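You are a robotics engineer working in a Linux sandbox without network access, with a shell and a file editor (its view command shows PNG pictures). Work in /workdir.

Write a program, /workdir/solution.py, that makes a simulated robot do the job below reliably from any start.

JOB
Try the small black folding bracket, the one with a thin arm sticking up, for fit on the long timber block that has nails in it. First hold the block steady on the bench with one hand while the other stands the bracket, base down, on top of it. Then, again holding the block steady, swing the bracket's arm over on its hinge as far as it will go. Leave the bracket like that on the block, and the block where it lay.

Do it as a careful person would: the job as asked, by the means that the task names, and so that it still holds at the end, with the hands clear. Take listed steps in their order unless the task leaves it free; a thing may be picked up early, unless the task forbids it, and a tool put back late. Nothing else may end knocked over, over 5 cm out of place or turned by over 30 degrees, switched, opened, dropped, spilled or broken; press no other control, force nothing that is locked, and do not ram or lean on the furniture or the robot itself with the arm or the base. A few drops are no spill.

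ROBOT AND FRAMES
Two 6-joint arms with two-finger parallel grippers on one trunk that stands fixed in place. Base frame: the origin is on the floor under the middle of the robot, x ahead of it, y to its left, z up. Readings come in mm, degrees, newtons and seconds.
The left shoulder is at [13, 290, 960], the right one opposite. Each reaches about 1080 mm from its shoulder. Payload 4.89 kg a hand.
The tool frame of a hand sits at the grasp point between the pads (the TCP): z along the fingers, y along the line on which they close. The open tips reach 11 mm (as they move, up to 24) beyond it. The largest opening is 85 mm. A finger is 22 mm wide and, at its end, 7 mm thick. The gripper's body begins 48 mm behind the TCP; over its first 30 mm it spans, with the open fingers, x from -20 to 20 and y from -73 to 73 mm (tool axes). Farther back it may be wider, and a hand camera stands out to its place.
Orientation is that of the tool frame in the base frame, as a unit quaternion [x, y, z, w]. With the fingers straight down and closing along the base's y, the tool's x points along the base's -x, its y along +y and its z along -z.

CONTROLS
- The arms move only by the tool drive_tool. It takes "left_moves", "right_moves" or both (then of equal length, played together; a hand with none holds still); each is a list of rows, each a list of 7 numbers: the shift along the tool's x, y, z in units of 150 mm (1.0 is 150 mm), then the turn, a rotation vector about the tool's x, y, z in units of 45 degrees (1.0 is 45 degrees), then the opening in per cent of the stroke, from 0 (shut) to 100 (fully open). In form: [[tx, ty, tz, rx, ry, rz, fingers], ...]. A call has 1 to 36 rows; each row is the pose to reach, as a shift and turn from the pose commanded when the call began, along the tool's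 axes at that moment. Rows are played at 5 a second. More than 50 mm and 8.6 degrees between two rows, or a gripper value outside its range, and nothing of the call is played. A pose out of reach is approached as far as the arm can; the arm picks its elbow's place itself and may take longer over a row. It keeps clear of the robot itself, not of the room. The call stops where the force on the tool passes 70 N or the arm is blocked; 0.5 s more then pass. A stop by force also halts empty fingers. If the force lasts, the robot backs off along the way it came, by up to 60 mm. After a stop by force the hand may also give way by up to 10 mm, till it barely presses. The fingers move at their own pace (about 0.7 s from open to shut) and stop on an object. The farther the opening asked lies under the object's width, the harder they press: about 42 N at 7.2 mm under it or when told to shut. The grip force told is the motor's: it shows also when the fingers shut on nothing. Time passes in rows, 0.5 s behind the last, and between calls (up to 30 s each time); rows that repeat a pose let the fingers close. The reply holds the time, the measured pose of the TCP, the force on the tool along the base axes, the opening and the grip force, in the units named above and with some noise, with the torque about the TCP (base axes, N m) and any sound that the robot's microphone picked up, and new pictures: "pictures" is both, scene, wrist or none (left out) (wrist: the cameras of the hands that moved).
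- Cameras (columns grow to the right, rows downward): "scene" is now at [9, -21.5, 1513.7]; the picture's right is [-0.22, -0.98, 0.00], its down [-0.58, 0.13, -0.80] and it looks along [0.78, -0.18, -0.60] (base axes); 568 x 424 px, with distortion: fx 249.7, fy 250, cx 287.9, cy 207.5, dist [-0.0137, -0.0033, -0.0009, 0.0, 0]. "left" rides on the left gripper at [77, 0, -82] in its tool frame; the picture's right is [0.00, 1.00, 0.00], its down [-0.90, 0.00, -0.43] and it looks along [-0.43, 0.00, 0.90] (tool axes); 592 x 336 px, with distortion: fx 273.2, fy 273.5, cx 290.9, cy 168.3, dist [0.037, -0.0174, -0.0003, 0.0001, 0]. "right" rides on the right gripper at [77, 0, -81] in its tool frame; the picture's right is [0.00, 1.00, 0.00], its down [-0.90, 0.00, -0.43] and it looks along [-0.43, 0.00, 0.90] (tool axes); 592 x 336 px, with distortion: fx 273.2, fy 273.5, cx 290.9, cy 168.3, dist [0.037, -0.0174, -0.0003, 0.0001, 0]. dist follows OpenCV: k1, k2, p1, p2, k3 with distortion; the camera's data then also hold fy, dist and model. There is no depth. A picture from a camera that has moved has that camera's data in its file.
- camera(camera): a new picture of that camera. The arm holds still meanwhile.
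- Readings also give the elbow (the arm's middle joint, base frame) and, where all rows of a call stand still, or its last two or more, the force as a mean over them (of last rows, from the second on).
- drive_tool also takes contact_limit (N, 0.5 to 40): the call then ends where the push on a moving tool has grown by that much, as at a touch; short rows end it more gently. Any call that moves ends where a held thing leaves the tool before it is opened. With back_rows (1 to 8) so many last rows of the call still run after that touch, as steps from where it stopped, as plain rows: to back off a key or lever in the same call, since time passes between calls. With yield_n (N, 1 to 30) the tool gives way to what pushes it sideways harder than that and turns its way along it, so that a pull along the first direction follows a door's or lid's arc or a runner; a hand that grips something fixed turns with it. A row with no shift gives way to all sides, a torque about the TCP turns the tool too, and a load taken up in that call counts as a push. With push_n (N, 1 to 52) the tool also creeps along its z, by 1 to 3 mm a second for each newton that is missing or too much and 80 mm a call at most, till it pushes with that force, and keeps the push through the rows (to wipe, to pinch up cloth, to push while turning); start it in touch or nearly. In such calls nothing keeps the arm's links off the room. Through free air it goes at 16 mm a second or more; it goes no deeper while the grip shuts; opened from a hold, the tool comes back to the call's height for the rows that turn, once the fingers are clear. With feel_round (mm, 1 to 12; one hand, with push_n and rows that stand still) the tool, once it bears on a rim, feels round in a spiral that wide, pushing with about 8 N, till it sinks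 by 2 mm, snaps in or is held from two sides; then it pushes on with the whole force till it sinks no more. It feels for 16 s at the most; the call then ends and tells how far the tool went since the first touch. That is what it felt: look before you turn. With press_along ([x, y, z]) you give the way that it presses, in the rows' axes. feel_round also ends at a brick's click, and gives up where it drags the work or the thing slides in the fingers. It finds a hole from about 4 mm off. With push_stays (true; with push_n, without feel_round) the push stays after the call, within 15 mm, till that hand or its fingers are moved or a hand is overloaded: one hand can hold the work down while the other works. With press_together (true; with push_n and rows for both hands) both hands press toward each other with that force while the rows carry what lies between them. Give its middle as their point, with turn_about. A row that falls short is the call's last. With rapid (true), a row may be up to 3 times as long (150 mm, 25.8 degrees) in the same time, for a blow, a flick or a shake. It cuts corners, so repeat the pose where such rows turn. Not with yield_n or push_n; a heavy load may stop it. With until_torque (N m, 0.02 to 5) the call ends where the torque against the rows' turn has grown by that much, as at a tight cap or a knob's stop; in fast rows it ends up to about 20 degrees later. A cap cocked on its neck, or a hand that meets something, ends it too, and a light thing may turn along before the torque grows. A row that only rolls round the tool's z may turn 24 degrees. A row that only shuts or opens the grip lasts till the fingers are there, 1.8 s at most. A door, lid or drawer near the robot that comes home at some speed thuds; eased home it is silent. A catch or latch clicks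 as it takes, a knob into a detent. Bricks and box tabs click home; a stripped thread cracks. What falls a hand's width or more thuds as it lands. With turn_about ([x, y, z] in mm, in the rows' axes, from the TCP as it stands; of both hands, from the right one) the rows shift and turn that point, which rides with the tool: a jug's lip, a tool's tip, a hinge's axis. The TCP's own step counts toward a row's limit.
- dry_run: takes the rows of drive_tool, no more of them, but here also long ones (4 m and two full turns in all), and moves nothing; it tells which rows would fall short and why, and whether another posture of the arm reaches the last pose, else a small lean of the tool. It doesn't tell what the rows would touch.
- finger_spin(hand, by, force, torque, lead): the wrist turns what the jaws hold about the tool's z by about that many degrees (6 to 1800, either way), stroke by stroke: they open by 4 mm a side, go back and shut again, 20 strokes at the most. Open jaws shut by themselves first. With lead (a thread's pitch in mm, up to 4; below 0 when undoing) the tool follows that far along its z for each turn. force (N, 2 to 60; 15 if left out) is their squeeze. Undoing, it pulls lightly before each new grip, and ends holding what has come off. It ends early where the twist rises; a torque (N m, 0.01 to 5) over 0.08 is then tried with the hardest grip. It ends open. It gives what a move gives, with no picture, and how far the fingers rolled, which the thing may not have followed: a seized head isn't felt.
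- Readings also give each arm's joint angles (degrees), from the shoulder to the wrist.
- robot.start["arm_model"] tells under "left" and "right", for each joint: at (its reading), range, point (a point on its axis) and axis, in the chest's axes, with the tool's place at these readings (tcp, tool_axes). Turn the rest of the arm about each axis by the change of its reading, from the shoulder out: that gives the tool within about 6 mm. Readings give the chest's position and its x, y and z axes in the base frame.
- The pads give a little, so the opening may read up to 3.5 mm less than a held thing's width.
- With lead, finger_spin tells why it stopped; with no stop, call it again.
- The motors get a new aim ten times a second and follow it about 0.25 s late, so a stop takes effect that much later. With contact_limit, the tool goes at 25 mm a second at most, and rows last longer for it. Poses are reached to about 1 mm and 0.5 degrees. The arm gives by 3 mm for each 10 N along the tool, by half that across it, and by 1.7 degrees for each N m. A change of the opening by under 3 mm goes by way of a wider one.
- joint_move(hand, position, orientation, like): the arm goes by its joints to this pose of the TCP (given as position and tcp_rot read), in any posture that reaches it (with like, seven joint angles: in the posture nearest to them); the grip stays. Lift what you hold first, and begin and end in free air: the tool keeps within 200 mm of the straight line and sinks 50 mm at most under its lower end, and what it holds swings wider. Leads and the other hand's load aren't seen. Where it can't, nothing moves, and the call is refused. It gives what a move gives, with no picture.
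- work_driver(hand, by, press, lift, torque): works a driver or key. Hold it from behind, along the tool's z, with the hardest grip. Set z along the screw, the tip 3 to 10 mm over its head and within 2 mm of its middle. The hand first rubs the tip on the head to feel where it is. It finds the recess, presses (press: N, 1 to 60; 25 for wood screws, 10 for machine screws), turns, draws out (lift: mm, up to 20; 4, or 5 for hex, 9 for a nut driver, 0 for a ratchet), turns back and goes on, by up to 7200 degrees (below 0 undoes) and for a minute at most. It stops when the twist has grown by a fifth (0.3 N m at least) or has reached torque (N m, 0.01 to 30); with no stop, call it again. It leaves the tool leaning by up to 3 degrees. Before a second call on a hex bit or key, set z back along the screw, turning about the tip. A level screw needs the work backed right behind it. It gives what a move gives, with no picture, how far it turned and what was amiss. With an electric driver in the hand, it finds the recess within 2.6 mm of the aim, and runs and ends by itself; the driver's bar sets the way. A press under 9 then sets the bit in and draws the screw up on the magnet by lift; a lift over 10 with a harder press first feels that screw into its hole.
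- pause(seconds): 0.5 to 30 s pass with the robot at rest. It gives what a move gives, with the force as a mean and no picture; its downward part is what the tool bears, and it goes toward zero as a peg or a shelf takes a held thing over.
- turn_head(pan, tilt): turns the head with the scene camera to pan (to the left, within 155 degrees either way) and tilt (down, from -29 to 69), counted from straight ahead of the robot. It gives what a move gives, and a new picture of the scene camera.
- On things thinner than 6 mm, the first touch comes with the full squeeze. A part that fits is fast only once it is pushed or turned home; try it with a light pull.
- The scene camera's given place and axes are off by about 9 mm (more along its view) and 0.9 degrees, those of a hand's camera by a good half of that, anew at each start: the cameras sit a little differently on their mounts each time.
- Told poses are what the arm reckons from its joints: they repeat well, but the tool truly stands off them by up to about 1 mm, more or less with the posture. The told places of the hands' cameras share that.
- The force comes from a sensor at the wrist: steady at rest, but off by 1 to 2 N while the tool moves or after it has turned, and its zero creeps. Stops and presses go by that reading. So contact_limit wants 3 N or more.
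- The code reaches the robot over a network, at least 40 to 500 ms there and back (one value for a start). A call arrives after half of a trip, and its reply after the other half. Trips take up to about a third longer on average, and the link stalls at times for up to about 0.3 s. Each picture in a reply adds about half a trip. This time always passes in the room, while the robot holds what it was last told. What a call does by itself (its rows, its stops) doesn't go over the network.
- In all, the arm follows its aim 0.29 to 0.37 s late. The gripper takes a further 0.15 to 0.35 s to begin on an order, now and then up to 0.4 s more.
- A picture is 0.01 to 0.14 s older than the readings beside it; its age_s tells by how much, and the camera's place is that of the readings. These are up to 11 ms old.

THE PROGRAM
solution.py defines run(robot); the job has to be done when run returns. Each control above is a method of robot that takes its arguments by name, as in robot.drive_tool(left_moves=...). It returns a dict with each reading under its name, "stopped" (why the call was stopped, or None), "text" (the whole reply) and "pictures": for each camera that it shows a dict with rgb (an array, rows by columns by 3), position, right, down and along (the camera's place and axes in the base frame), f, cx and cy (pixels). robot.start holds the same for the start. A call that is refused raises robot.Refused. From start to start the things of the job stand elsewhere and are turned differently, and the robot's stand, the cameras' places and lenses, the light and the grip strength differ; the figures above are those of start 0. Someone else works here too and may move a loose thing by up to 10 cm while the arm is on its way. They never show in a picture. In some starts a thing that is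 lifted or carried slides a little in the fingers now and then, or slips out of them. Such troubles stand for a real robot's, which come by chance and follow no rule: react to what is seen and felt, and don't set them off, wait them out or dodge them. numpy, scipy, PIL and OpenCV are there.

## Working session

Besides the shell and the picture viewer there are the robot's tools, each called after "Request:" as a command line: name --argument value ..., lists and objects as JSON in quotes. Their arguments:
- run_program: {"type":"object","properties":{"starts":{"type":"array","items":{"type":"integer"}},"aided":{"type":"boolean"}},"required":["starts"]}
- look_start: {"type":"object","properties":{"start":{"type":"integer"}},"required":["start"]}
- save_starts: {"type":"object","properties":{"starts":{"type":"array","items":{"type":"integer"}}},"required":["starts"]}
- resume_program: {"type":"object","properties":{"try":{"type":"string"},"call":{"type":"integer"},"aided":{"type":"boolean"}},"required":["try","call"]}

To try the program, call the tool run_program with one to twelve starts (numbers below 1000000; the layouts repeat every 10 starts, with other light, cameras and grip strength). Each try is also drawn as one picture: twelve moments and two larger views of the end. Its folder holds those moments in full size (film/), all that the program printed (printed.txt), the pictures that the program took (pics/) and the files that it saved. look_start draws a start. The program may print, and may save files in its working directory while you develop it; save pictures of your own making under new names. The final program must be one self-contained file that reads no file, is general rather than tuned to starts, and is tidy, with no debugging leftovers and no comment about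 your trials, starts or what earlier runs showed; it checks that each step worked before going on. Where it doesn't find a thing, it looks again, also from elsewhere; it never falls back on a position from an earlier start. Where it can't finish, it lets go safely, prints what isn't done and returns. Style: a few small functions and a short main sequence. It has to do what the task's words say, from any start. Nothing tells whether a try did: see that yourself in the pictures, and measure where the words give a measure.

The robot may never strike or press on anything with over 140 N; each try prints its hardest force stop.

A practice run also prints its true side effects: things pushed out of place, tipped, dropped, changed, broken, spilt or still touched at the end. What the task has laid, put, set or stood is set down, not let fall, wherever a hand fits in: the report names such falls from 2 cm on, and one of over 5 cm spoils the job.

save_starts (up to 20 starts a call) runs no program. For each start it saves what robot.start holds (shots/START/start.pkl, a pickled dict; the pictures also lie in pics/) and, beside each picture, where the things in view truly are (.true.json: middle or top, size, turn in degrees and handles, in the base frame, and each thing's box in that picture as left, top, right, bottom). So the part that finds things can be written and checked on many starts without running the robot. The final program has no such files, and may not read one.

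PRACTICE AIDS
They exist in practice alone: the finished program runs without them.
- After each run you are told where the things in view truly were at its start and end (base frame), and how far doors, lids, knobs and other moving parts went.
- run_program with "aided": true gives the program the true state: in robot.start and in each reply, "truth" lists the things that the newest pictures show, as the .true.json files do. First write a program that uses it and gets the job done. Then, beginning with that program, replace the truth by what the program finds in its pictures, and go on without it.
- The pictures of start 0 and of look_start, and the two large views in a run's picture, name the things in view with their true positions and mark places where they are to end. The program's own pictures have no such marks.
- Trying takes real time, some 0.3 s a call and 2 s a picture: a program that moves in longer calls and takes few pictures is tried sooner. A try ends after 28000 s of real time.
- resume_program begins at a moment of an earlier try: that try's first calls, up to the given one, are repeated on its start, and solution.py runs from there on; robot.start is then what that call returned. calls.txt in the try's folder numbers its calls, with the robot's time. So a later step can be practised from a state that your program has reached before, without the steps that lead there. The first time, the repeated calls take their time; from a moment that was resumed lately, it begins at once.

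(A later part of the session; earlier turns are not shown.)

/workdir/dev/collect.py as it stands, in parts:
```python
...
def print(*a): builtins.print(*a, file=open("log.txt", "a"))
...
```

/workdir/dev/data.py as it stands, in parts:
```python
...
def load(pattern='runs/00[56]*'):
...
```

Request:
run_program --starts '[100,101,102,103,104,105,106,107,108,109,110,111]'

```text
start 100: the program ran to its end; ended at 82 s after 48 calls; force stops 0; side effects: none; picture: runs/009_start100/film.png
truly, at the start (base frame, mm): timber block middle [642.0, 71.0, 975.0], turned -73.0 degrees; folding bracket middle [637.0, -175.0, 958.0], turned 112.0 degrees; bracket arm middle [645.0, -195.0, 995.0], turned to 0.0 degrees (shut 0.0, open 55.0); started nail middle [613.0, 167.0, 1017.0], slid to 0.0 (shut 0.0, open 28.0); beech dowel middle [639.0, 80.0, 1010.0], slid to 0.0 (shut 0.0, open 25.0); rusty nail middle [668.0, -15.0, 998.0], slid to 0.0 (shut 0.0, open 30.0)
truly, at the end (base frame, mm): timber block middle [642.0, 71.0, 975.0], turned -73.0 degrees; folding bracket middle [657.0, 40.0, 1028.0], turned -118.0 degrees; bracket arm middle [657.0, 40.0, 1035.0], turned to 55.0 degrees (shut 0.0, open 55.0); started nail middle [613.0, 166.0, 1017.0], slid to 0.0 (shut 0.0, open 28.0); beech dowel middle [639.0, 80.0, 1010.0], slid to 0.0 (shut 0.0, open 25.0); rusty nail middle [668.0, -15.0, 998.0], slid to -0.0 (shut 0.0, open 30.0); orange flat screwdriver middle [880.0, 48.0, 953.0], turned -86.0 degrees; broad plastic scraper middle [876.0, 247.0, 942.0], turned -87.0 degrees
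truly, parts that move: bracket arm turns from 0 (shut) to 55 (open) degrees: 0 at the start, 0 to 55 on the way, 55 at the end; started nail slides from 0 (shut) to 28 (open) mm: 0 at the start, 0 to 0 on the way, 0 at the end; beech dowel slides from 0 (shut) to 25 (open) mm: 0 at the start, 0 to 0 on the way, 0 at the end; rusty nail slides from 0 (shut) to 30 (open) mm: 0 at the start, 0 to 0 on the way, -0 at the end; shaft handwheel turns from 0 (shut) to 360 (open) degrees: -0 at the start, -0 to -0 on the way, -0 at the end; gearbox cover slides from -1 (shut) to 1 (open) mm: 0 at the start, 0 to 0 on the way, 0 at the end; filler pipe turns from 0 (shut) to 180 (open) degrees: 0 at the start, 0 to 0 on the way, 0 at the end; hex cover bolt turns from 0 (shut) to 180 (open) degrees: 0 at the start, 0 to 0 on the way, 0 at the end

start 101: the program ran to its end; ended at 104 s after 48 calls; force stops 0; side effects: none; picture: runs/009_start101/film.png
truly, at the start (base frame, mm): timber block middle [719.0, 83.0, 975.0], turned -94.0 degrees; folding bracket middle [806.0, -144.0, 958.0], turned -116.0 degrees; bracket arm middle [815.0, -124.0, 995.0], turned to 0.0 degrees (shut 0.0, open 55.0); beech dowel middle [720.0, 93.0, 1010.0], slid to 0.0 (shut 0.0, open 25.0); started nail middle [727.0, 183.0, 1017.0], slid to 0.0 (shut 0.0, open 28.0); rusty nail middle [712.0, -7.0, 998.0], slid to 0.0 (shut 0.0, open 30.0)
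truly, at the end (base frame, mm): timber block middle [719.0, 83.0, 975.0], turned -95.0 degrees; folding bracket middle [721.0, 48.0, 1028.0], turned -139.0 degrees; bracket arm middle [721.0, 48.0, 1035.0], turned to 55.0 degrees (shut 0.0, open 55.0); started nail middle [727.0, 183.0, 1017.0], slid to 0.0 (shut 0.0, open 28.0); beech dowel middle [720.0, 93.0, 1010.0], slid to 0.0 (shut 0.0, open 25.0); rusty nail middle [712.0, -7.0, 998.0], slid to -0.0 (shut 0.0, open 30.0); broad plastic scraper middle [926.0, 248.0, 942.0], turned -87.0 degrees; orange flat screwdriver middle [930.0, 48.0, 953.0], turned -86.0 degrees; shaft handwheel middle [1050.0, 97.0, 1019.0], turned to -0.0 degrees (shut 0.0, open 360.0); hex cover bolt middle [996.0, -132.0, 1037.0], turned to 0.0 degrees (shut 0.0, open 180.0)
truly, parts that move: bracket arm turns from 0 (shut) to 55 (open) degrees: 0 at the start, 0 to 55 on the way, 55 at the end; beech dowel slides from 0 (shut) to 25 (open) mm: 0 at the start, 0 to 0 on the way, 0 at the end; started nail slides from 0 (shut) to 28 (open) mm: 0 at the start, 0 to 0 on the way, 0 at the end; rusty nail slides from 0 (shut) to 30 (open) mm: 0 at the start, 0 to 0 on the way, -0 at the end; shaft handwheel turns from 0 (shut) to 360 (open) degrees: -0 at the start, -0 to -0 on the way, -0 at the end; gearbox cover slides from -1 (shut) to 1 (open) mm: 0 at the start, 0 to 0 on the way, 0 at the end; hex cover bolt turns from 0 (shut) to 180 (open) degrees: 0 at the start, 0 to 0 on the way, 0 at the end; socket cap screw turns from 0 (shut) to 360 (open) degrees: 0 at the start, 0 to 0 on the way, 0 at the end

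start 102: the program ran to its end; ended at 95 s after 60 calls; force stops 0; side effects: none; picture: runs/009_start102/film.png
truly, at the start (base frame, mm): timber block middle [636.0, 166.0, 975.0], turned 101.0 degrees; folding bracket middle [703.0, -189.0, 958.0], turned -56.0 degrees; bracket arm middle [690.0, -171.0, 995.0], turned to 0.0 degrees (shut 0.0, open 55.0); beech dowel middle [638.0, 156.0, 1010.0], slid to 0.0 (shut 0.0, open 25.0); rusty nail middle [619.0, 254.0, 998.0], slid to 0.0 (shut 0.0, open 30.0); orange flat screwdriver middle [830.0, 48.0, 953.0], turned -86.0 degrees; broad plastic scraper middle [826.0, 248.0, 942.0], turned -87.0 degrees
truly, at the end (base frame, mm): timber block middle [636.0, 166.0, 975.0], turned 101.0 degrees; folding bracket middle [642.0, 105.0, 1028.0], turned 56.0 degrees; bracket arm middle [642.0, 104.0, 1035.0], turned to 55.0 degrees (shut 0.0, open 55.0); rusty nail middle [620.0, 254.0, 998.0], slid to 0.0 (shut 0.0, open 30.0); beech dowel middle [638.0, 156.0, 1010.0], slid to 0.0 (shut 0.0, open 25.0); started nail middle [654.0, 68.0, 1017.0], slid to 0.0 (shut 0.0, open 28.0); broad plastic scraper middle [826.0, 248.0, 942.0], turned -87.0 degrees; orange flat screwdriver middle [830.0, 48.0, 953.0], turned -86.0 degrees; shaft handwheel middle [950.0, 97.0, 1019.0], turned to -0.0 degrees (shut 0.0, open 360.0)
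truly, parts that move: bracket arm turns from 0 (shut) to 55 (open) degrees: 0 at the start, 0 to 55 on the way, 55 at the end; beech dowel slides from 0 (shut) to 25 (open) mm: 0 at the start, 0 to 0 on the way, 0 at the end; rusty nail slides from 0 (shut) to 30 (open) mm: 0 at the start, 0 to 0 on the way, 0 at the end; started nail slides from 0 (shut) to 28 (open) mm: 0 at the start, 0 to 0 on the way, 0 at the end; socket cap screw turns from 0 (shut) to 360 (open) degrees: 0 at the start, 0 to 0 on the way, 0 at the end; shaft handwheel turns from 0 (shut) to 360 (open) degrees: -0 at the start, -0 to -0 on the way, -0 at the end; gearbox cover slides from -1 (shut) to 1 (open) mm: 0 at the start, 0 to 0 on the way, 0 at the end; filler pipe turns from 0 (shut) to 180 (open) degrees: 0 at the start, 0 to 0 on the way, 0 at the end
The bracket is not on the block yet; trying again.

start 103: the program ran to its end; ended at 89 s after 48 calls; force stops 0; side effects: none; picture: runs/009_start103/film.png
truly, at the start (base frame, mm): timber block middle [745.0, 36.0, 975.0], turned 91.0 degrees; folding bracket middle [653.0, -283.0, 958.0], turned 32.0 degrees; bracket arm middle [634.0, -295.0, 995.0], turned to 0.0 degrees (shut 0.0, open 55.0); started nail middle [746.0, -64.0, 1017.0], slid to 0.0 (shut 0.0, open 28.0); beech dowel middle [745.0, 26.0, 1010.0], slid to 0.0 (shut 0.0, open 25.0)
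truly, at the end (base frame, mm): timber block middle [745.0, 36.0, 975.0], turned 91.0 degrees; folding bracket middle [740.0, -24.0, 1028.0], turned 46.0 degrees; bracket arm middle [739.0, -25.0, 1035.0], turned to 55.0 degrees (shut 0.0, open 55.0); rusty nail middle [744.0, 126.0, 998.0], slid to 0.0 (shut 0.0, open 30.0); beech dowel middle [745.0, 26.0, 1010.0], slid to -0.0 (shut 0.0, open 25.0); started nail middle [747.0, -64.0, 1017.0], slid to 0.0 (shut 0.0, open 28.0); broad plastic scraper middle [876.0, 197.0, 942.0], turned -87.0 degrees; orange flat screwdriver middle [880.0, -2.0, 953.0], turned -86.0 degrees; shaft handwheel middle [1000.0, 47.0, 1019.0], turned to -0.0 degrees (shut 0.0, open 360.0); hex cover bolt middle [946.0, -182.0, 1037.0], turned to 0.0 degrees (shut 0.0, open 180.0); black combination spanner middle [876.0, -234.0, 942.0], turned -84.0 degrees
truly, parts that move: bracket arm turns from 0 (shut) to 55 (open) degrees: 0 at the start, 0 to 55 on the way, 55 at the end; started nail slides from 0 (shut) to 28 (open) mm: 0 at the start, 0 to 0 on the way, 0 at the end; beech dowel slides from 0 (shut) to 25 (open) mm: 0 at the start, 0 to 0 on the way, -0 at the end; shaft handwheel turns from 0 (shut) to 360 (open) degrees: -0 at the start, -0 to -0 on the way, -0 at the end; hex cover bolt turns from 0 (shut) to 180 (open) degrees: 0 at the start, 0 to 0 on the way, 0 at the end; rusty nail slides from 0 (shut) to 30 (open) mm: 0 at the start, 0 to 0 on the way, 0 at the end; gearbox cover slides from -1 (shut) to 1 (open) mm: 0 at the start, 0 to 0 on the way, 0 at the end; filler pipe turns from 0 (shut) to 180 (open) degrees: 0 at the start, 0 to 0 on the way, 0 at the end

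start 104: the program ran to its end; ended at 109 s after 60 calls; force stops 0; side effects: none; picture: runs/009_start104/film.png
truly, at the start (base frame, mm): timber block middle [712.0, 244.0, 975.0], turned -81.0 degrees; folding bracket middle [781.0, -189.0, 958.0], turned 37.0 degrees; bracket arm middle [763.0, -202.0, 995.0], turned to 0.0 degrees (shut 0.0, open 55.0); beech dowel middle [711.0, 254.0, 1010.0], slid to 0.0 (shut 0.0, open 25.0); rusty nail middle [726.0, 155.0, 998.0], slid to 0.0 (shut 0.0, open 30.0); black combination spanner middle [876.0, -184.0, 942.0], turned -84.0 degrees; orange flat screwdriver middle [880.0, 48.0, 953.0], turned -86.0 degrees; broad plastic scraper middle [876.0, 247.0, 942.0], turned -87.0 degrees
truly, at the end (base frame, mm): timber block middle [712.0, 244.0, 975.0], turned -81.0 degrees; folding bracket middle [746.0, 46.0, 958.0], turned 48.0 degrees; bracket arm middle [737.0, 37.0, 989.0], turned to 16.0 degrees (shut 0.0, open 55.0); started nail middle [697.0, 343.0, 1017.0], slid to 0.0 (shut 0.0, open 28.0); beech dowel middle [711.0, 254.0, 1010.0], slid to 0.0 (shut 0.0, open 25.0); rusty nail middle [726.0, 155.0, 998.0], slid to 0.0 (shut 0.0, open 30.0); broad plastic scraper middle [876.0, 247.0, 942.0], turned -87.0 degrees; orange flat screwdriver middle [880.0, 48.0, 953.0], turned -86.0 degrees; microfibre cloth middle [1003.0, 497.0, 943.0], its own corners [[838.0, 666.0, 944.0], [835.0, 343.0, 943.0], [1158.0, 334.0, 944.0], [1161.0, 658.0, 943.0]], 100% lying open
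truly, parts that move: bracket arm turns from 0 (shut) to 55 (open) degrees: 0 at the start, 0 to 16 on the way, 16 at the end; beech dowel slides from 0 (shut) to 25 (open) mm: 0 at the start, 0 to 0 on the way, 0 at the end; rusty nail slides from 0 (shut) to 30 (open) mm: 0 at the start, 0 to 0 on the way, 0 at the end; started nail slides from 0 (shut) to 28 (open) mm: 0 at the start, 0 to 0 on the way, 0 at the end; shaft handwheel turns from 0 (shut) to 360 (open) degrees: -0 at the start, -0 to -0 on the way, -0 at the end; hex cover bolt turns from 0 (shut) to 180 (open) degrees: 0 at the start, 0 to 0 on the way, 0 at the end; socket cap screw turns from 0 (shut) to 360 (open) degrees: 0 at the start, 0 to 0 on the way, 0 at the end; gearbox cover slides from -1 (shut) to 1 (open) mm: 0 at the start, 0 to 0 on the way, 0 at the end
The bracket is not on the block yet; trying again.
The bracket is not on the block yet; trying again.
Not done: the bracket was not found standing within reach, so it is neither on the block nor folded

start 105: the program ran to its end; ended at 81 s after 48 calls; force stops 0; side effects: none; picture: runs/009_start105/film.png
truly, at the start (base frame, mm): timber block middle [633.0, 191.0, 975.0], turned 91.0 degrees; folding bracket middle [557.0, -285.0, 958.0], turned 69.0 degrees; bracket arm middle [549.0, -306.0, 995.0], turned to 0.0 degrees (shut 0.0, open 55.0); started nail middle [634.0, 91.0, 1017.0], slid to 0.0 (shut 0.0, open 28.0); beech dowel middle [633.0, 181.0, 1010.0], slid to 0.0 (shut 0.0, open 25.0)
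truly, at the end (base frame, mm): timber block middle [633.0, 191.0, 975.0], turned 91.0 degrees; folding bracket middle [626.0, 130.0, 1028.0], turned 46.0 degrees; bracket arm middle [626.0, 129.0, 1035.0], turned to 55.0 degrees (shut 0.0, open 55.0); rusty nail middle [632.0, 281.0, 998.0], slid to -0.0 (shut 0.0, open 30.0); started nail middle [634.0, 91.0, 1017.0], slid to 0.0 (shut 0.0, open 28.0); beech dowel middle [633.0, 181.0, 1010.0], slid to 0.0 (shut 0.0, open 25.0); broad plastic scraper middle [826.0, 247.0, 942.0], turned -87.0 degrees; orange flat screwdriver middle [830.0, 48.0, 953.0], turned -86.0 degrees; shaft handwheel middle [950.0, 97.0, 1019.0], turned to -0.0 degrees (shut 0.0, open 360.0)
truly, parts that move: bracket arm turns from 0 (shut) to 55 (open) degrees: 0 at the start, 0 to 55 on the way, 55 at the end; started nail slides from 0 (shut) to 28 (open) mm: 0 at the start, 0 to 0 on the way, 0 at the end; beech dowel slides from 0 (shut) to 25 (open) mm: 0 at the start, 0 to 0 on the way, 0 at the end; rusty nail slides from 0 (shut) to 30 (open) mm: 0 at the start, 0 to 0 on the way, -0 at the end; socket cap screw turns from 0 (shut) to 360 (open) degrees: 0 at the start, 0 to 0 on the way, 0 at the end; shaft handwheel turns from 0 (shut) to 360 (open) degrees: -0 at the start, -0 to -0 on the way, -0 at the end; hex cover bolt turns from 0 (shut) to 180 (open) degrees: 0 at the start, 0 to 0 on the way, 0 at the end; split pin slides from 0 (shut) to 26 (open) mm: -0 at the start, -0 to -0 on the way, -0 at the end

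start 106: the program ran to its end; ended at 102 s after 52 calls; force stops 0; side effects: none; picture: runs/009_start106/film.png
truly, at the start (base frame, mm): timber block middle [666.0, 222.0, 975.0], turned -65.0 degrees; folding bracket middle [633.0, -78.0, 958.0], turned 131.0 degrees; bracket arm middle [648.0, -94.0, 995.0], turned to 0.0 degrees (shut 0.0, open 55.0); started nail middle [623.0, 312.0, 1017.0], slid to 0.0 (shut 0.0, open 28.0); beech dowel middle [662.0, 231.0, 1010.0], slid to 0.0 (shut 0.0, open 25.0); broad plastic scraper middle [826.0, 247.0, 942.0], turned -87.0 degrees
truly, at the end (base frame, mm): timber block middle [666.0, 222.0, 975.0], turned -65.0 degrees; folding bracket middle [685.0, 194.0, 1028.0], turned -110.0 degrees; bracket arm middle [692.0, 214.0, 1065.0], turned to 1.1 degrees (shut 0.0, open 55.0); started nail middle [623.0, 312.0, 1017.0], slid to 0.0 (shut 0.0, open 28.0); beech dowel middle [662.0, 231.0, 1010.0], slid to 0.0 (shut 0.0, open 25.0); rusty nail middle [705.0, 141.0, 998.0], slid to 0.0 (shut 0.0, open 30.0); broad plastic scraper middle [826.0, 247.0, 942.0], turned -87.0 degrees; orange flat screwdriver middle [830.0, 48.0, 953.0], turned -86.0 degrees
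truly, parts that move: bracket arm turns from 0 (shut) to 55 (open) degrees: 0 at the start, 0 to 1.1 on the way, 1.1 at the end; started nail slides from 0 (shut) to 28 (open) mm: 0 at the start, 0 to 0 on the way, 0 at the end; beech dowel slides from 0 (shut) to 25 (open) mm: 0 at the start, 0 to 0 on the way, 0 at the end; socket cap screw turns from 0 (shut) to 360 (open) degrees: 0 at the start, 0 to 0 on the way, 0 at the end; rusty nail slides from 0 (shut) to 30 (open) mm: 0 at the start, 0 to 0 on the way, 0 at the end; shaft handwheel turns from 0 (shut) to 360 (open) degrees: -0 at the start, -0 to -0 on the way, -0 at the end; gearbox cover slides from -1 (shut) to 1 (open) mm: 0 at the start, 0 to 0 on the way, 0 at the end; hex cover bolt turns from 0 (shut) to 180 (open) degrees: 0 at the start, 0 to 0 on the way, 0 at the end
The bracket is not on the block yet; trying again.
Not done: the bracket was not found standing within reach, so it is neither on the block nor folded

start 107: the program ran to its end; ended at 82 s after 48 calls; force stops 0; side effects: none; picture: runs/009_start107/film.png
truly, at the start (base frame, mm): timber block middle [694.0, 121.0, 975.0], turned -59.0 degrees; folding bracket middle [714.0, -401.0, 958.0], turned -123.0 degrees; bracket arm middle [726.0, -383.0, 995.0], turned to 0.0 degrees (shut 0.0, open 55.0); beech dowel middle [689.0, 129.0, 1010.0], slid to 0.0 (shut 0.0, open 25.0); rusty nail middle [740.0, 43.0, 998.0], slid to 0.0 (shut 0.0, open 30.0)
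truly, at the end (base frame, mm): timber block middle [694.0, 121.0, 975.0], turned -59.0 degrees; folding bracket middle [723.0, 86.0, 1028.0], turned 166.0 degrees; bracket arm middle [724.0, 85.0, 1035.0], turned to 55.0 degrees (shut 0.0, open 55.0); started nail middle [643.0, 207.0, 1017.0], slid to 0.0 (shut 0.0, open 28.0); rusty nail middle [740.0, 43.0, 998.0], slid to 0.0 (shut 0.0, open 30.0); beech dowel middle [689.0, 129.0, 1010.0], slid to 0.0 (shut 0.0, open 25.0); orange flat screwdriver middle [880.0, -2.0, 953.0], turned -86.0 degrees; shaft handwheel middle [1000.0, 47.0, 1019.0], turned to -0.0 degrees (shut 0.0, open 360.0); broad plastic scraper middle [876.0, 197.0, 942.0], turned -87.0 degrees; black combination spanner middle [876.0, -234.0, 942.0], turned -84.0 degrees; gearbox cover middle [990.0, -240.0, 1028.0], slid to 0.0 (shut -1.0, open 1.0); filler pipe middle [1015.0, -270.0, 1067.0], turned to 0.0 degrees (shut 0.0, open 180.0)
truly, parts that move: bracket arm turns from 0 (shut) to 55 (open) degrees: 0 at the start, 0 to 55 on the way, 55 at the end; beech dowel slides from 0 (shut) to 25 (open) mm: 0 at the start, 0 to 0 on the way, 0 at the end; rusty nail slides from 0 (shut) to 30 (open) mm: 0 at the start, 0 to 0 on the way, 0 at the end; started nail slides from 0 (shut) to 28 (open) mm: 0 at the start, 0 to 0 on the way, 0 at the end; shaft handwheel turns from 0 (shut) to 360 (open) degrees: -0 at the start, -0 to -0 on the way, -0 at the end; gearbox cover slides from -1 (shut) to 1 (open) mm: 0 at the start, 0 to 0 on the way, 0 at the end; filler pipe turns from 0 (shut) to 180 (open) degrees: 0 at the start, 0 to 0 on the way, 0 at the end; socket cap screw turns from 0 (shut) to 360 (open) degrees: 0 at the start,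 0 to 0 on the way, 0 at the end

start 108: the program ran to its end; ended at 122 s after 60 calls; force stops 0; side effects: none; picture: runs/009_start108/film.png
truly, at the start (base frame, mm): timber block middle [701.0, 261.0, 975.0], turned 62.0 degrees; folding bracket middle [636.0, -355.0, 958.0], turned -87.0 degrees; bracket arm middle [635.0, -333.0, 995.0], turned to 0.0 degrees (shut 0.0, open 55.0); started nail middle [653.0, 173.0, 1017.0], slid to 0.0 (shut 0.0, open 28.0); beech dowel middle [696.0, 252.0, 1010.0], slid to 0.0 (shut 0.0, open 25.0)
truly, at the end (base frame, mm): timber block middle [701.0, 261.0, 975.0], turned 61.0 degrees; folding bracket middle [665.0, 210.0, 1028.0], turned 16.0 degrees; bracket arm middle [664.0, 210.0, 1035.0], turned to 55.0 degrees (shut 0.0, open 55.0); started nail middle [654.0, 173.0, 1017.0], slid to -0.0 (shut 0.0, open 28.0); rusty nail middle [745.0, 340.0, 998.0], slid to -0.0 (shut 0.0, open 30.0); beech dowel middle [697.0, 252.0, 1010.0], slid to 0.0 (shut 0.0, open 25.0); broad plastic scraper middle [876.0, 198.0, 942.0], turned -87.0 degrees; orange flat screwdriver middle [880.0, -2.0, 953.0], turned -86.0 degrees; microfibre cloth middle [1003.0, 447.0, 943.0], its own corners [[837.0, 616.0, 944.0], [835.0, 293.0, 943.0], [1158.0, 284.0, 944.0], [1160.0, 608.0, 943.0]], 100% lying open; shaft handwheel middle [1000.0, 47.0, 1019.0], turned to -0.0 degrees (shut 0.0, open 360.0)
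truly, parts that move: bracket arm turns from 0 (shut) to 55 (open) degrees: 0 at the start, 0 to 55 on the way, 55 at the end; started nail slides from 0 (shut) to 28 (open) mm: 0 at the start, 0 to 0 on the way, -0 at the end; beech dowel slides from 0 (shut) to 25 (open) mm: 0 at the start, 0 to 0 on the way, 0 at the end; rusty nail slides from 0 (shut) to 30 (open) mm: 0 at the start, 0 to 0 on the way, -0 at the end; shaft handwheel turns from 0 (shut) to 360 (open) degrees: -0 at the start, -0 to -0 on the way, -0 at the end; socket cap screw turns from 0 (shut) to 360 (open) degrees: 0 at the start, 0 to 0 on the way, 0 at the end; hex cover bolt turns from 0 (shut) to 180 (open) degrees: 0 at the start, 0 to 0 on the way, 0 at the end; gearbox cover slides from -1 (shut) to 1 (open) mm: 0 at the start, 0 to 0 on the way, 0 at the end
The bracket is not on the block yet; trying again.

start 109: the program ran to its end; ended at 74 s after 48 calls; force stops 0; side effects: none; picture: runs/009_start109/film.png
truly, at the start (base frame, mm): timber block middle [711.0, 98.0, 975.0], turned 105.0 degrees; folding bracket middle [741.0, -139.0, 958.0], turned 45.0 degrees; bracket arm middle [726.0, -155.0, 995.0], turned to 0.0 degrees (shut 0.0, open 55.0); started nail middle [737.0, 1.0, 1017.0], slid to 0.0 (shut 0.0, open 28.0); beech dowel middle [714.0, 88.0, 1010.0], slid to 0.0 (shut 0.0, open 25.0)
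truly, at the end (base frame, mm): timber block middle [711.0, 98.0, 975.0], turned 105.0 degrees; folding bracket middle [721.0, 37.0, 1028.0], turned 60.0 degrees; bracket arm middle [721.0, 36.0, 1035.0], turned to 55.0 degrees (shut 0.0, open 55.0); rusty nail middle [688.0, 185.0, 998.0], slid to 0.0 (shut 0.0, open 30.0); beech dowel middle [714.0, 88.0, 1010.0], slid to -0.0 (shut 0.0, open 25.0); started nail middle [737.0, 1.0, 1017.0], slid to 0.0 (shut 0.0, open 28.0); broad plastic scraper middle [926.0, 197.0, 942.0], turned -87.0 degrees; orange flat screwdriver middle [930.0, -2.0, 953.0], turned -86.0 degrees
truly, parts that move: bracket arm turns from 0 (shut) to 55 (open) degrees: 0 at the start, 0 to 55 on the way, 55 at the end; started nail slides from 0 (shut) to 28 (open) mm: 0 at the start, 0 to 0 on the way, 0 at the end; beech dowel slides from 0 (shut) to 25 (open) mm: 0 at the start, 0 to 0 on the way, -0 at the end; rusty nail slides from 0 (shut) to 30 (open) mm: 0 at the start, 0 to 0 on the way, 0 at the end; shaft handwheel turns from 0 (shut) to 360 (open) degrees: -0 at the start, -0 to -0 on the way, -0 at the end; socket cap screw turns from 0 (shut) to 360 (open) degrees: 0 at the start, 0 to 0 on the way, 0 at the end; gearbox cover slides from -1 (shut) to 1 (open) mm: 0 at the start, 0 to 0 on the way, 0 at the end; filler pipe turns from 0 (shut) to 180 (open) degrees: 0 at the start, 0 to 0 on the way, 0 at the end

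start 110: the program ran to its end; ended at 87 s after 48 calls; force stops 0; side effects: none; picture: runs/009_start110/film.png
truly, at the start (base frame, mm): timber block middle [642.0, 71.0, 975.0], turned -73.0 degrees; folding bracket middle [637.0, -175.0, 958.0], turned 112.0 degrees; bracket arm middle [645.0, -195.0, 995.0], turned to 0.0 degrees (shut 0.0, open 55.0); started nail middle [613.0, 167.0, 1017.0], slid to 0.0 (shut 0.0, open 28.0); rusty nail middle [668.0, -15.0, 998.0], slid to 0.0 (shut 0.0, open 30.0); beech dowel middle [639.0, 80.0, 1010.0], slid to 0.0 (shut 0.0, open 25.0)
truly, at the end (base frame, mm): timber block middle [642.0, 71.0, 975.0], turned -73.0 degrees; folding bracket middle [658.0, 39.0, 1028.0], turned -118.0 degrees; bracket arm middle [659.0, 39.0, 1035.0], turned to 55.0 degrees (shut 0.0, open 55.0); started nail middle [613.0, 166.0, 1017.0], slid to 0.0 (shut 0.0, open 28.0); beech dowel middle [639.0, 80.0, 1010.0], slid to 0.0 (shut 0.0, open 25.0); rusty nail middle [668.0, -15.0, 998.0], slid to 0.0 (shut 0.0, open 30.0); orange flat screwdriver middle [880.0, 48.0, 953.0], turned -86.0 degrees; broad plastic scraper middle [876.0, 247.0, 942.0], turned -87.0 degrees
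truly, parts that move: bracket arm turns from 0 (shut) to 55 (open) degrees: 0 at the start, 0 to 55 on the way, 55 at the end; started nail slides from 0 (shut) to 28 (open) mm: 0 at the start, 0 to 0 on the way, 0 at the end; rusty nail slides from 0 (shut) to 30 (open) mm: 0 at the start, 0 to 0 on the way, 0 at the end; beech dowel slides from 0 (shut) to 25 (open) mm: 0 at the start, 0 to 0 on the way, 0 at the end; shaft handwheel turns from 0 (shut) to 360 (open) degrees: -0 at the start, -0 to -0 on the way, -0 at the end; gearbox cover slides from -1 (shut) to 1 (open) mm: 0 at the start, 0 to 0 on the way, 0 at the end; filler pipe turns from 0 (shut) to 180 (open) degrees: 0 at the start, 0 to 0 on the way, 0 at the end; hex cover bolt turns from 0 (shut) to 180 (open) degrees: 0 at the start, 0 to 0 on the way, 0 at the end

start 111: the program ran to its end; ended at 113 s after 60 calls; force stops 0; side effects: none; picture: runs/009_start111/film.png
truly, at the start (base frame, mm): timber block middle [719.0, 83.0, 975.0], turned -94.0 degrees; folding bracket middle [806.0, -144.0, 958.0], turned -116.0 degrees; bracket arm middle [815.0, -124.0, 995.0], turned to 0.0 degrees (shut 0.0, open 55.0); beech dowel middle [720.0, 93.0, 1010.0], slid to 0.0 (shut 0.0, open 25.0); rusty nail middle [712.0, -7.0, 998.0], slid to 0.0 (shut 0.0, open 30.0); started nail middle [727.0, 183.0, 1017.0], slid to 0.0 (shut 0.0, open 28.0)
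truly, at the end (base frame, mm): timber block middle [719.0, 83.0, 975.0], turned -95.0 degrees; folding bracket middle [797.0, -151.0, 958.0], turned -114.0 degrees; bracket arm middle [803.0, -139.0, 989.0], turned to 15.4 degrees (shut 0.0, open 55.0); started nail middle [727.0, 182.0, 1017.0], slid to 0.0 (shut 0.0, open 28.0); beech dowel middle [720.0, 93.0, 1010.0], slid to 0.0 (shut 0.0, open 25.0); hex cover bolt middle [996.0, -132.0, 1037.0], turned to 0.0 degrees (shut 0.0, open 180.0); broad plastic scraper middle [926.0, 248.0, 942.0], turned -87.0 degrees; orange flat screwdriver middle [930.0, 48.0, 953.0], turned -86.0 degrees; black combination spanner middle [926.0, -184.0, 942.0], turned -84.0 degrees; socket cap screw middle [998.0, -246.0, 1037.0], turned to 0.0 degrees (shut 0.0, open 360.0); gearbox cover middle [1040.0, -190.0, 1028.0], slid to 0.0 (shut -1.0, open 1.0); filler pipe middle [1065.0, -220.0, 1067.0], turned to 0.0 degrees (shut 0.0, open 180.0); shaft handwheel middle [1050.0, 97.0, 1019.0], turned to -0.0 degrees (shut 0.0, open 360.0); slotted cover screw middle [1080.0, -134.0, 1035.0], turned to 0.0 degrees (shut 0.0, open 360.0); split pin middle [1040.0, -300.0, 1002.0], slid to -0.0 (shut 0.0, open 26.0)
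truly, parts that move: bracket arm turns from 0 (shut) to 55 (open) degrees: 0 at the start, 0 to 15.4 on the way, 15.4 at the end; beech dowel slides from 0 (shut) to 25 (open) mm: 0 at the start, 0 to 0 on the way, 0 at the end; rusty nail slides from 0 (shut) to 30 (open) mm: 0 at the start, 0 to 0 on the way, 0 at the end; started nail slides from 0 (shut) to 28 (open) mm: 0 at the start, 0 to 0 on the way, 0 at the end; shaft handwheel turns from 0 (shut) to 360 (open) degrees: -0 at the start, -0 to -0 on the way, -0 at the end; gearbox cover slides from -1 (shut) to 1 (open) mm: 0 at the start, 0 to 0 on the way, 0 at the end; hex cover bolt turns from 0 (shut) to 180 (open) degrees: 0 at the start, 0 to 0 on the way, 0 at the end; socket cap screw turns from 0 (shut) to 360 (open) degrees: 0 at the start, 0 to 0 on the way, 0 at the end
The bracket is not on the block yet; trying again.
The bracket is not on the block yet; trying again.
Not done: the bracket was not found standing within reach, so it is neither on the block nor folded
```

```bash
cd /workdir; cat > dev/sheet.py <<'EOF'
import sys,glob
from PIL import Image, ImageDraw
d=sys.argv[1]; first=int(sys.argv[2]); out=sys.argv[3]; last=int(sys.argv[4]) if len(sys.argv)>4 else 999
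fs=[f for f in sorted(glob.glob(d+'/pics/*_right.png')) if first<=int(f.split('/')[-1][:3])<=last]
w,h=400,227; cols=4; W=Image.new('RGB',(w*cols,h*((len(fs)+cols-1)//cols)))
for k,f in enumerate(fs):
    im=Image.open(f).convert('RGB').resize((w,h),Image.LANCZOS); ImageDraw.Draw(im).text((3,3),f.split('/')[-1],fill=(255,255,0)); W.paste(im,((k%cols)*w,(k//cols)*h))
W.save(out)
EOF
python dev/sheet.py runs/009_start104 24 m0.png; python dev/sheet.py runs/009_start111 24 m1.png; for s in 102 104 106 108 111; do echo $s; tail -n +19 runs/009_start$s/calls.txt | awk '{printf "%s:%s%s ", $1,$2,substr($4,1,1)}'; echo; done
```

```text
102
19:25.6d 20:25.7c 21:29.0d 22:29.1c 23:33.7d 24:33.8c 25:37.9d 26:38.0c 27:39.5d 28:41.4d 29:43.8d 30:44.7d 31:46.1d 32:47.2d 33:49.0d 34:49.1c 35:52.6d 36:52.7c 37:56.6d 38:56.6c 39:58.2d 40:60.0d 41:63.1d 42:63.2c 43:64.4d 44:64.5c 45:66.9d 46:67.0c 47:69.5d 48:69.6c 49:71.6d 50:72.6d 51:75.3d 52:75.4c 53:79.4d 54:80.7d 55:86.5d 56:87.8d 57:90.5d 58:90.6c 59:93.7d 60:95.4d 
104
19:27.5d 20:27.6c 21:30.8d 22:30.9c 23:34.4d 24:34.5c 25:38.3d 26:38.5c 27:41.0d 28:43.0d 29:45.1d 30:46.4d 31:49.1d 32:49.3c 33:52.9d 34:53.0c 35:56.8d 36:56.9c 37:59.1d 38:61.0d 39:64.7d 40:65.7d 41:67.2d 42:68.3d 43:71.5d 44:71.9c 45:75.6d 46:75.7c 47:80.3d 48:80.4c 49:85.9d 50:86.0c 51:91.2d 52:91.4c 53:95.0d 54:95.1c 55:99.2d 56:99.3c 57:104.3d 58:104.4c 59:106.9d 60:108.7d 
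106
19:32.1d 20:32.4c 21:35.7d 22:36.0c 23:40.2d 24:40.5c 25:44.7d 26:45.0c 27:47.6d 28:49.7d 29:54.7d 30:55.0c 31:56.4d 32:56.7c 33:59.5d 34:59.7c 35:62.8d 36:63.1c 37:65.7d 38:67.0d 39:70.1d 40:70.4c 41:75.7d 42:76.0c 43:80.7d 44:81.0c 45:86.3d 46:86.6c 47:91.9d 48:92.2c 49:96.8d 50:97.1c 51:99.6d 52:101.5d 
108
19:34.0d 20:34.3c 21:38.4d 22:38.7c 23:43.3d 24:43.6c 25:47.8d 26:48.1c 27:50.8d 28:52.9d 29:55.4d 30:56.5d 31:58.2d 32:59.6d 33:62.4d 34:62.7c 35:67.6d 36:67.8c 37:71.9d 38:72.2c 39:75.2d 40:77.3d 41:82.5d 42:82.9c 43:84.4d 44:84.7c 45:87.5d 46:87.8c 47:91.0d 48:91.3c 49:93.3d 50:94.6d 51:97.5d 52:97.8c 53:101.6d 54:103.1d 55:109.0d 56:110.6d 57:113.4d 58:113.7c 59:119.7d 60:121.6d 
111
19:28.5d 20:28.7c 21:32.9d 22:33.1c 23:38.2d 24:38.3c 25:42.4d 26:42.5c 27:45.3d 28:48.4d 29:50.0d 30:51.2d 31:54.6d 32:54.8c 33:59.2d 34:59.4c 35:63.5d 36:63.7c 37:66.2d 38:68.2d 39:69.9d 40:71.1d 41:74.5d 42:74.7c 43:78.2d 44:78.3c 45:82.5d 46:82.7c 47:87.0d 48:87.2c 49:91.5d 50:91.7c 51:95.4d 52:95.6c 53:99.1d 54:99.3c 55:103.3d 56:103.5c 57:108.5d 58:108.7c 59:111.1d 60:112.9d 
```

View /workdir/m0.png

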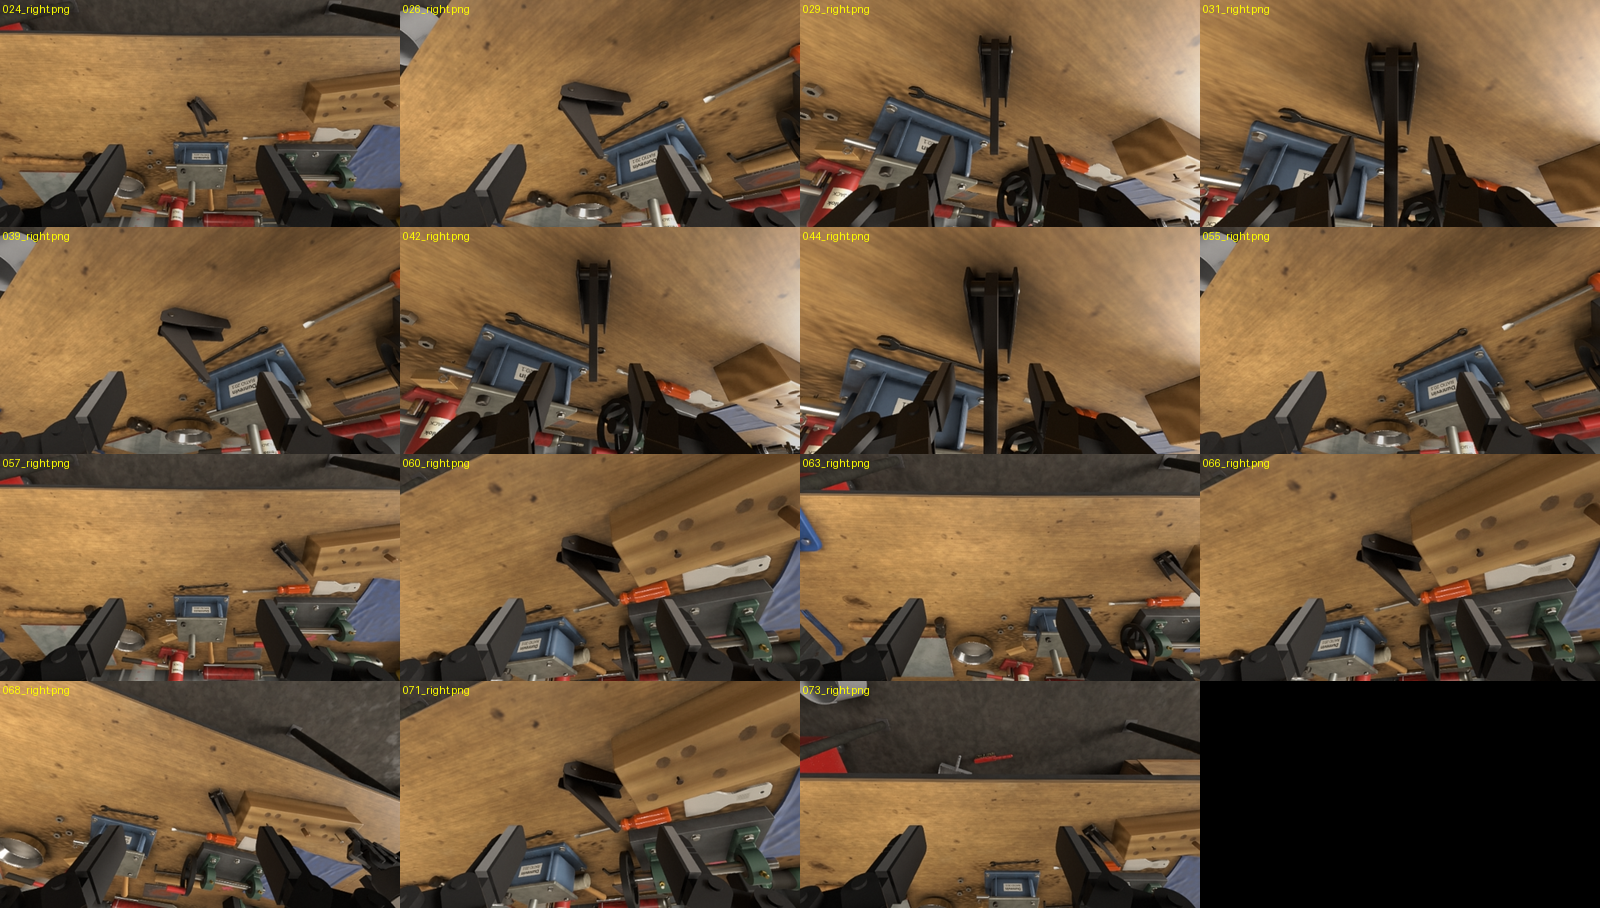

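View /workdir/m1.png

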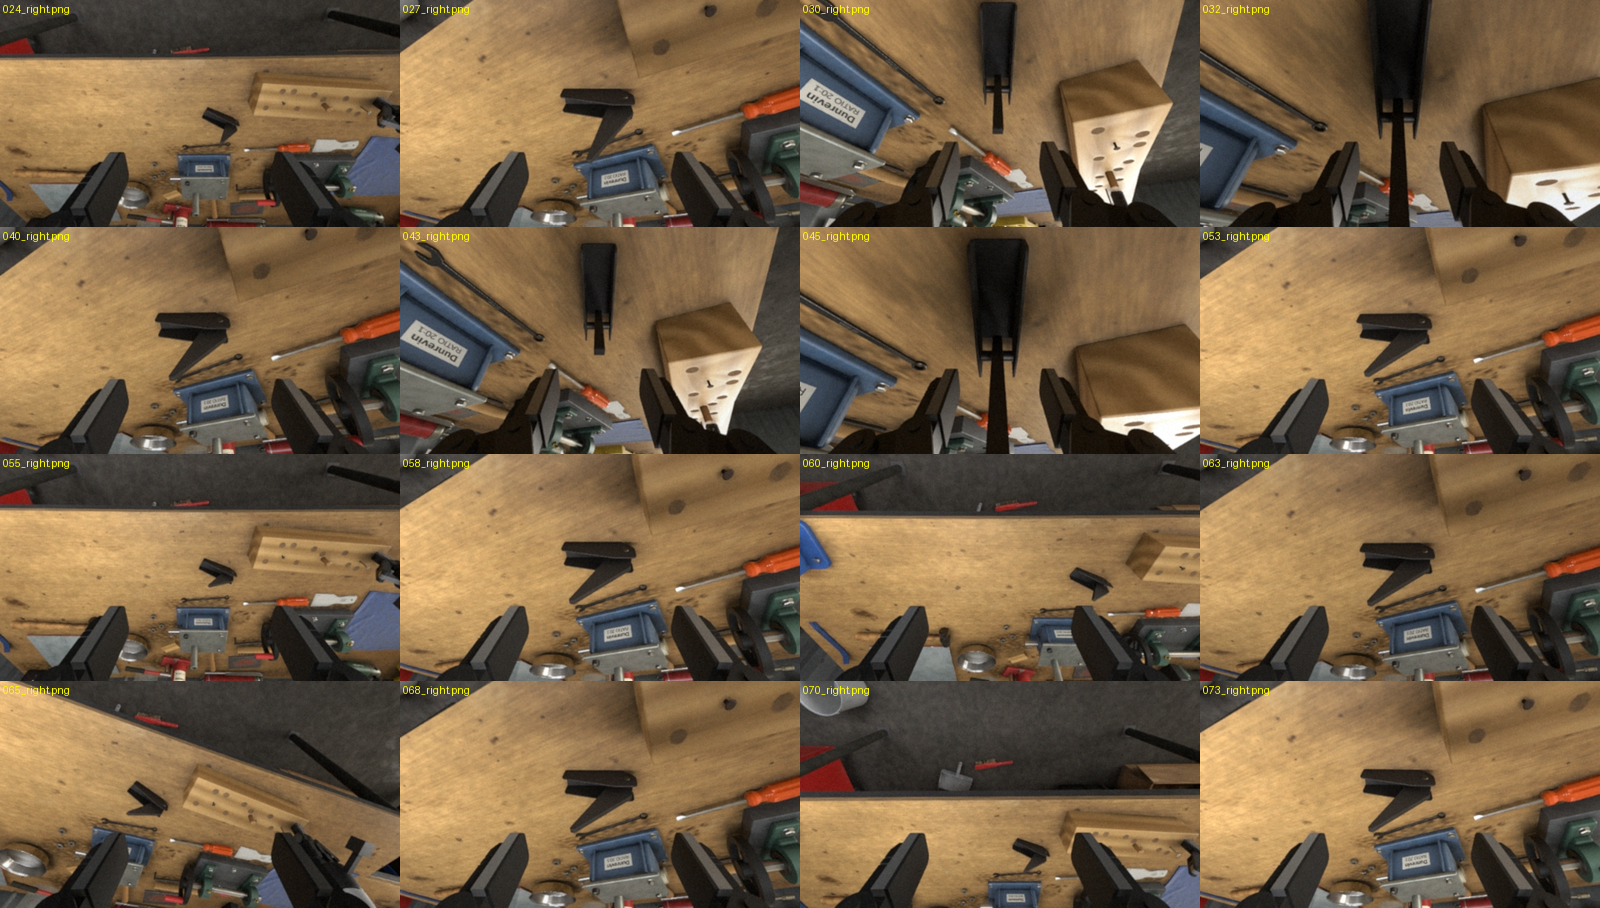

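```bash
cd /workdir; cp solution.py dev/main.py; cat > dev/recorder.py <<'EOF'


# ---- development only: record all calls
_run = run


class _Recorder:
    def __init__(self, robot):
        self._robot, self.log = robot, [("start", {}, dict(robot.start), "")]

    def __getattr__(self, name):
        thing = getattr(self._robot, name)
        if name in ("start", "Refused"):
            return thing

        def call(**options):
            import traceback
            where = ">".join(f.name for f in traceback.extract_stack()[:-1] if f.filename == run.__code__.co_filename)
            reply = thing(**options)
            self.log.append((name, options, dict(reply), where))
            return reply
        return call


def run(robot):
    import pickle
    recorder = _Recorder(robot)
    try:
        _run(recorder)
    finally:
        pickle.dump(recorder.log, open("log.pkl", "wb"))
EOF
cat > dev/build.sh <<'EOF'
cat /workdir/dev/main.py /workdir/dev/recorder.py > /workdir/solution.py
EOF
cat > dev/show.py <<'EOF'
import pickle,sys,numpy as np
log=pickle.load(open(sys.argv[1]+'/log.pkl','rb')); a=int(sys.argv[2]); b=int(sys.argv[3]) if len(sys.argv)>3 else 999
h=sys.argv[4] if len(sys.argv)>4 else 'right'
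for i,(name,opt,rep,where) in enumerate(log):
    if not a<=i<=b: continue
    w='>'.join(where.split('>')[3:])
    if name=='camera':
        T={t['name']:t for t in rep.get('truth',[])}; t=T.get('folding bracket',{})
        print(i,'cam',w,t.get('centre'),t.get('yaw'),t.get('tilt'),T.get('bracket arm',{}).get('now')); continue
    print(i,rep['t'],w,rep[h+'_position'],rep[h+'_ft_force'],rep[h+'_gripper_width'],rep[h+'_grip_force'],(rep['stopped'] or '')[:90],[l for l in rep['text'].split('\n') if 'sound' in l or 'heard' in l])
EOF
sh dev/build.sh; python dev/sheet.py runs/009_start106 24 m0.png
```

```text
(no output)
```

Request:
run_program --starts '[104,106,111]' --aided true

```text
start 104: the program ran to its end; ended at 119 s after 77 calls; force stops 0; side effects: fold bracket tipped; picture: runs/010_start104/film.png
truly, at the start (base frame, mm): timber block middle [712.0, 244.0, 975.0], turned -81.0 degrees; folding bracket middle [781.0, -189.0, 958.0], turned 37.0 degrees; bracket arm middle [763.0, -202.0, 995.0], turned to 0.0 degrees (shut 0.0, open 55.0); beech dowel middle [711.0, 254.0, 1010.0], slid to 0.0 (shut 0.0, open 25.0); rusty nail middle [726.0, 155.0, 998.0], slid to 0.0 (shut 0.0, open 30.0); black combination spanner middle [876.0, -184.0, 942.0], turned -84.0 degrees; orange flat screwdriver middle [880.0, 48.0, 953.0], turned -86.0 degrees; broad plastic scraper middle [876.0, 247.0, 942.0], turned -87.0 degrees
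truly, at the end (base frame, mm): timber block middle [712.0, 244.0, 975.0], turned -81.0 degrees; folding bracket middle [752.0, 158.0, 1026.0], turned 77.0 degrees; bracket arm middle [783.0, 132.0, 1026.0], turned to 4.4 degrees (shut 0.0, open 55.0); started nail middle [697.0, 343.0, 1017.0], slid to 0.0 (shut 0.0, open 28.0); beech dowel middle [711.0, 254.0, 1010.0], slid to 0.0 (shut 0.0, open 25.0); broad plastic scraper middle [876.0, 247.0, 942.0], turned -87.0 degrees; orange flat screwdriver middle [880.0, 48.0, 953.0], turned -86.0 degrees; microfibre cloth middle [1003.0, 497.0, 943.0], its own corners [[838.0, 666.0, 944.0], [835.0, 343.0, 943.0], [1158.0, 334.0, 944.0], [1161.0, 658.0, 943.0]], 100% lying open
truly, parts that move: bracket arm turns from 0 (shut) to 55 (open) degrees: 0 at the start, 0 to 12.2 on the way, 4.4 at the end; beech dowel slides from 0 (shut) to 25 (open) mm: 0 at the start, 0 to 0 on the way, 0 at the end; rusty nail slides from 0 (shut) to 30 (open) mm: 0 at the start, 0 to 0 on the way, -0 at the end; started nail slides from 0 (shut) to 28 (open) mm: 0 at the start, 0 to 0 on the way, 0 at the end; shaft handwheel turns from 0 (shut) to 360 (open) degrees: -0 at the start, -0 to -0 on the way, -0 at the end; hex cover bolt turns from 0 (shut) to 180 (open) degrees: 0 at the start, 0 to 0 on the way, 0 at the end; socket cap screw turns from 0 (shut) to 360 (open) degrees: 0 at the start, 0 to 0 on the way, 0 at the end; gearbox cover slides from -1 (shut) to 1 (open) mm: 0 at the start, 0 to 0 on the way, 0 at the end
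The bracket is not on the block yet; trying again.
The bracket is not on the block yet; trying again.
The bracket is not on the block yet; trying again.
Not done: the bracket was not found standing within reach, so it is neither on the block nor folded

start 106: the program ran to its end; ended at 101 s after 52 calls; force stops 0; side effects: none; picture: runs/010_start106/film.png
truly, at the start (base frame, mm): timber block middle [666.0, 222.0, 975.0], turned -65.0 degrees; folding bracket middle [633.0, -78.0, 958.0], turned 131.0 degrees; bracket arm middle [648.0, -94.0, 995.0], turned to 0.0 degrees (shut 0.0, open 55.0); started nail middle [623.0, 312.0, 1017.0], slid to 0.0 (shut 0.0, open 28.0); beech dowel middle [662.0, 231.0, 1010.0], slid to 0.0 (shut 0.0, open 25.0); broad plastic scraper middle [826.0, 247.0, 942.0], turned -87.0 degrees
truly, at the end (base frame, mm): timber block middle [666.0, 222.0, 975.0], turned -65.0 degrees; folding bracket middle [686.0, 193.0, 1028.0], turned -109.0 degrees; bracket arm middle [693.0, 214.0, 1065.0], turned to 1.0 degrees (shut 0.0, open 55.0); started nail middle [623.0, 312.0, 1017.0], slid to 0.0 (shut 0.0, open 28.0); beech dowel middle [662.0, 231.0, 1010.0], slid to 0.0 (shut 0.0, open 25.0); rusty nail middle [705.0, 140.0, 998.0], slid to 0.0 (shut 0.0, open 30.0); broad plastic scraper middle [826.0, 247.0, 942.0], turned -87.0 degrees; orange flat screwdriver middle [830.0, 48.0, 953.0], turned -86.0 degrees
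truly, parts that move: bracket arm turns from 0 (shut) to 55 (open) degrees: 0 at the start, 0 to 1 on the way, 1 at the end; started nail slides from 0 (shut) to 28 (open) mm: 0 at the start, 0 to 0 on the way, 0 at the end; beech dowel slides from 0 (shut) to 25 (open) mm: 0 at the start, 0 to 0 on the way, 0 at the end; rusty nail slides from 0 (shut) to 30 (open) mm: 0 at the start, 0 to 0 on the way, 0 at the end; socket cap screw turns from 0 (shut) to 360 (open) degrees: 0 at the start, 0 to 0 on the way, 0 at the end; shaft handwheel turns from 0 (shut) to 360 (open) degrees: -0 at the start, -0 to -0 on the way, -0 at the end; gearbox cover slides from -1 (shut) to 1 (open) mm: 0 at the start, 0 to 0 on the way, 0 at the end; hex cover bolt turns from 0 (shut) to 180 (open) degrees: 0 at the start, 0 to 0 on the way, 0 at the end
The bracket is not on the block yet; trying again.
Not done: the bracket was not found standing within reach, so it is neither on the block nor folded

start 111: the program ran to its end; ended at 86 s after 48 calls; force stops 0; side effects: none; picture: runs/010_start111/film.png
truly, at the start (base frame, mm): timber block middle [719.0, 83.0, 975.0], turned -94.0 degrees; folding bracket middle [806.0, -144.0, 958.0], turned -116.0 degrees; bracket arm middle [815.0, -124.0, 995.0], turned to 0.0 degrees (shut 0.0, open 55.0); beech dowel middle [720.0, 93.0, 1010.0], slid to 0.0 (shut 0.0, open 25.0); rusty nail middle [712.0, -7.0, 998.0], slid to 0.0 (shut 0.0, open 30.0); started nail middle [727.0, 183.0, 1017.0], slid to 0.0 (shut 0.0, open 28.0)
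truly, at the end (base frame, mm): timber block middle [719.0, 83.0, 975.0], turned -94.0 degrees; folding bracket middle [720.0, 48.0, 1028.0], turned -140.0 degrees; bracket arm middle [720.0, 48.0, 1035.0], turned to 55.0 degrees (shut 0.0, open 55.0); started nail middle [727.0, 183.0, 1017.0], slid to 0.0 (shut 0.0, open 28.0); beech dowel middle [720.0, 93.0, 1010.0], slid to -0.0 (shut 0.0, open 25.0); rusty nail middle [712.0, -7.0, 998.0], slid to 0.0 (shut 0.0, open 30.0); broad plastic scraper middle [926.0, 248.0, 942.0], turned -87.0 degrees; orange flat screwdriver middle [930.0, 48.0, 953.0], turned -86.0 degrees; shaft handwheel middle [1050.0, 97.0, 1019.0], turned to -0.0 degrees (shut 0.0, open 360.0)
truly, parts that move: bracket arm turns from 0 (shut) to 55 (open) degrees: 0 at the start, 0 to 55 on the way, 55 at the end; beech dowel slides from 0 (shut) to 25 (open) mm: 0 at the start, 0 to 0 on the way, -0 at the end; rusty nail slides from 0 (shut) to 30 (open) mm: 0 at the start, 0 to 0 on the way, 0 at the end; started nail slides from 0 (shut) to 28 (open) mm: 0 at the start, 0 to 0 on the way, 0 at the end; shaft handwheel turns from 0 (shut) to 360 (open) degrees: -0 at the start, -0 to -0 on the way, -0 at the end; gearbox cover slides from -1 (shut) to 1 (open) mm: 0 at the start, 0 to 0 on the way, 0 at the end; hex cover bolt turns from 0 (shut) to 180 (open) degrees: 0 at the start, 0 to 0 on the way, 0 at the end; socket cap screw turns from 0 (shut) to 360 (open) degrees: 0 at the start, 0 to 0 on the way, 0 at the end
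```

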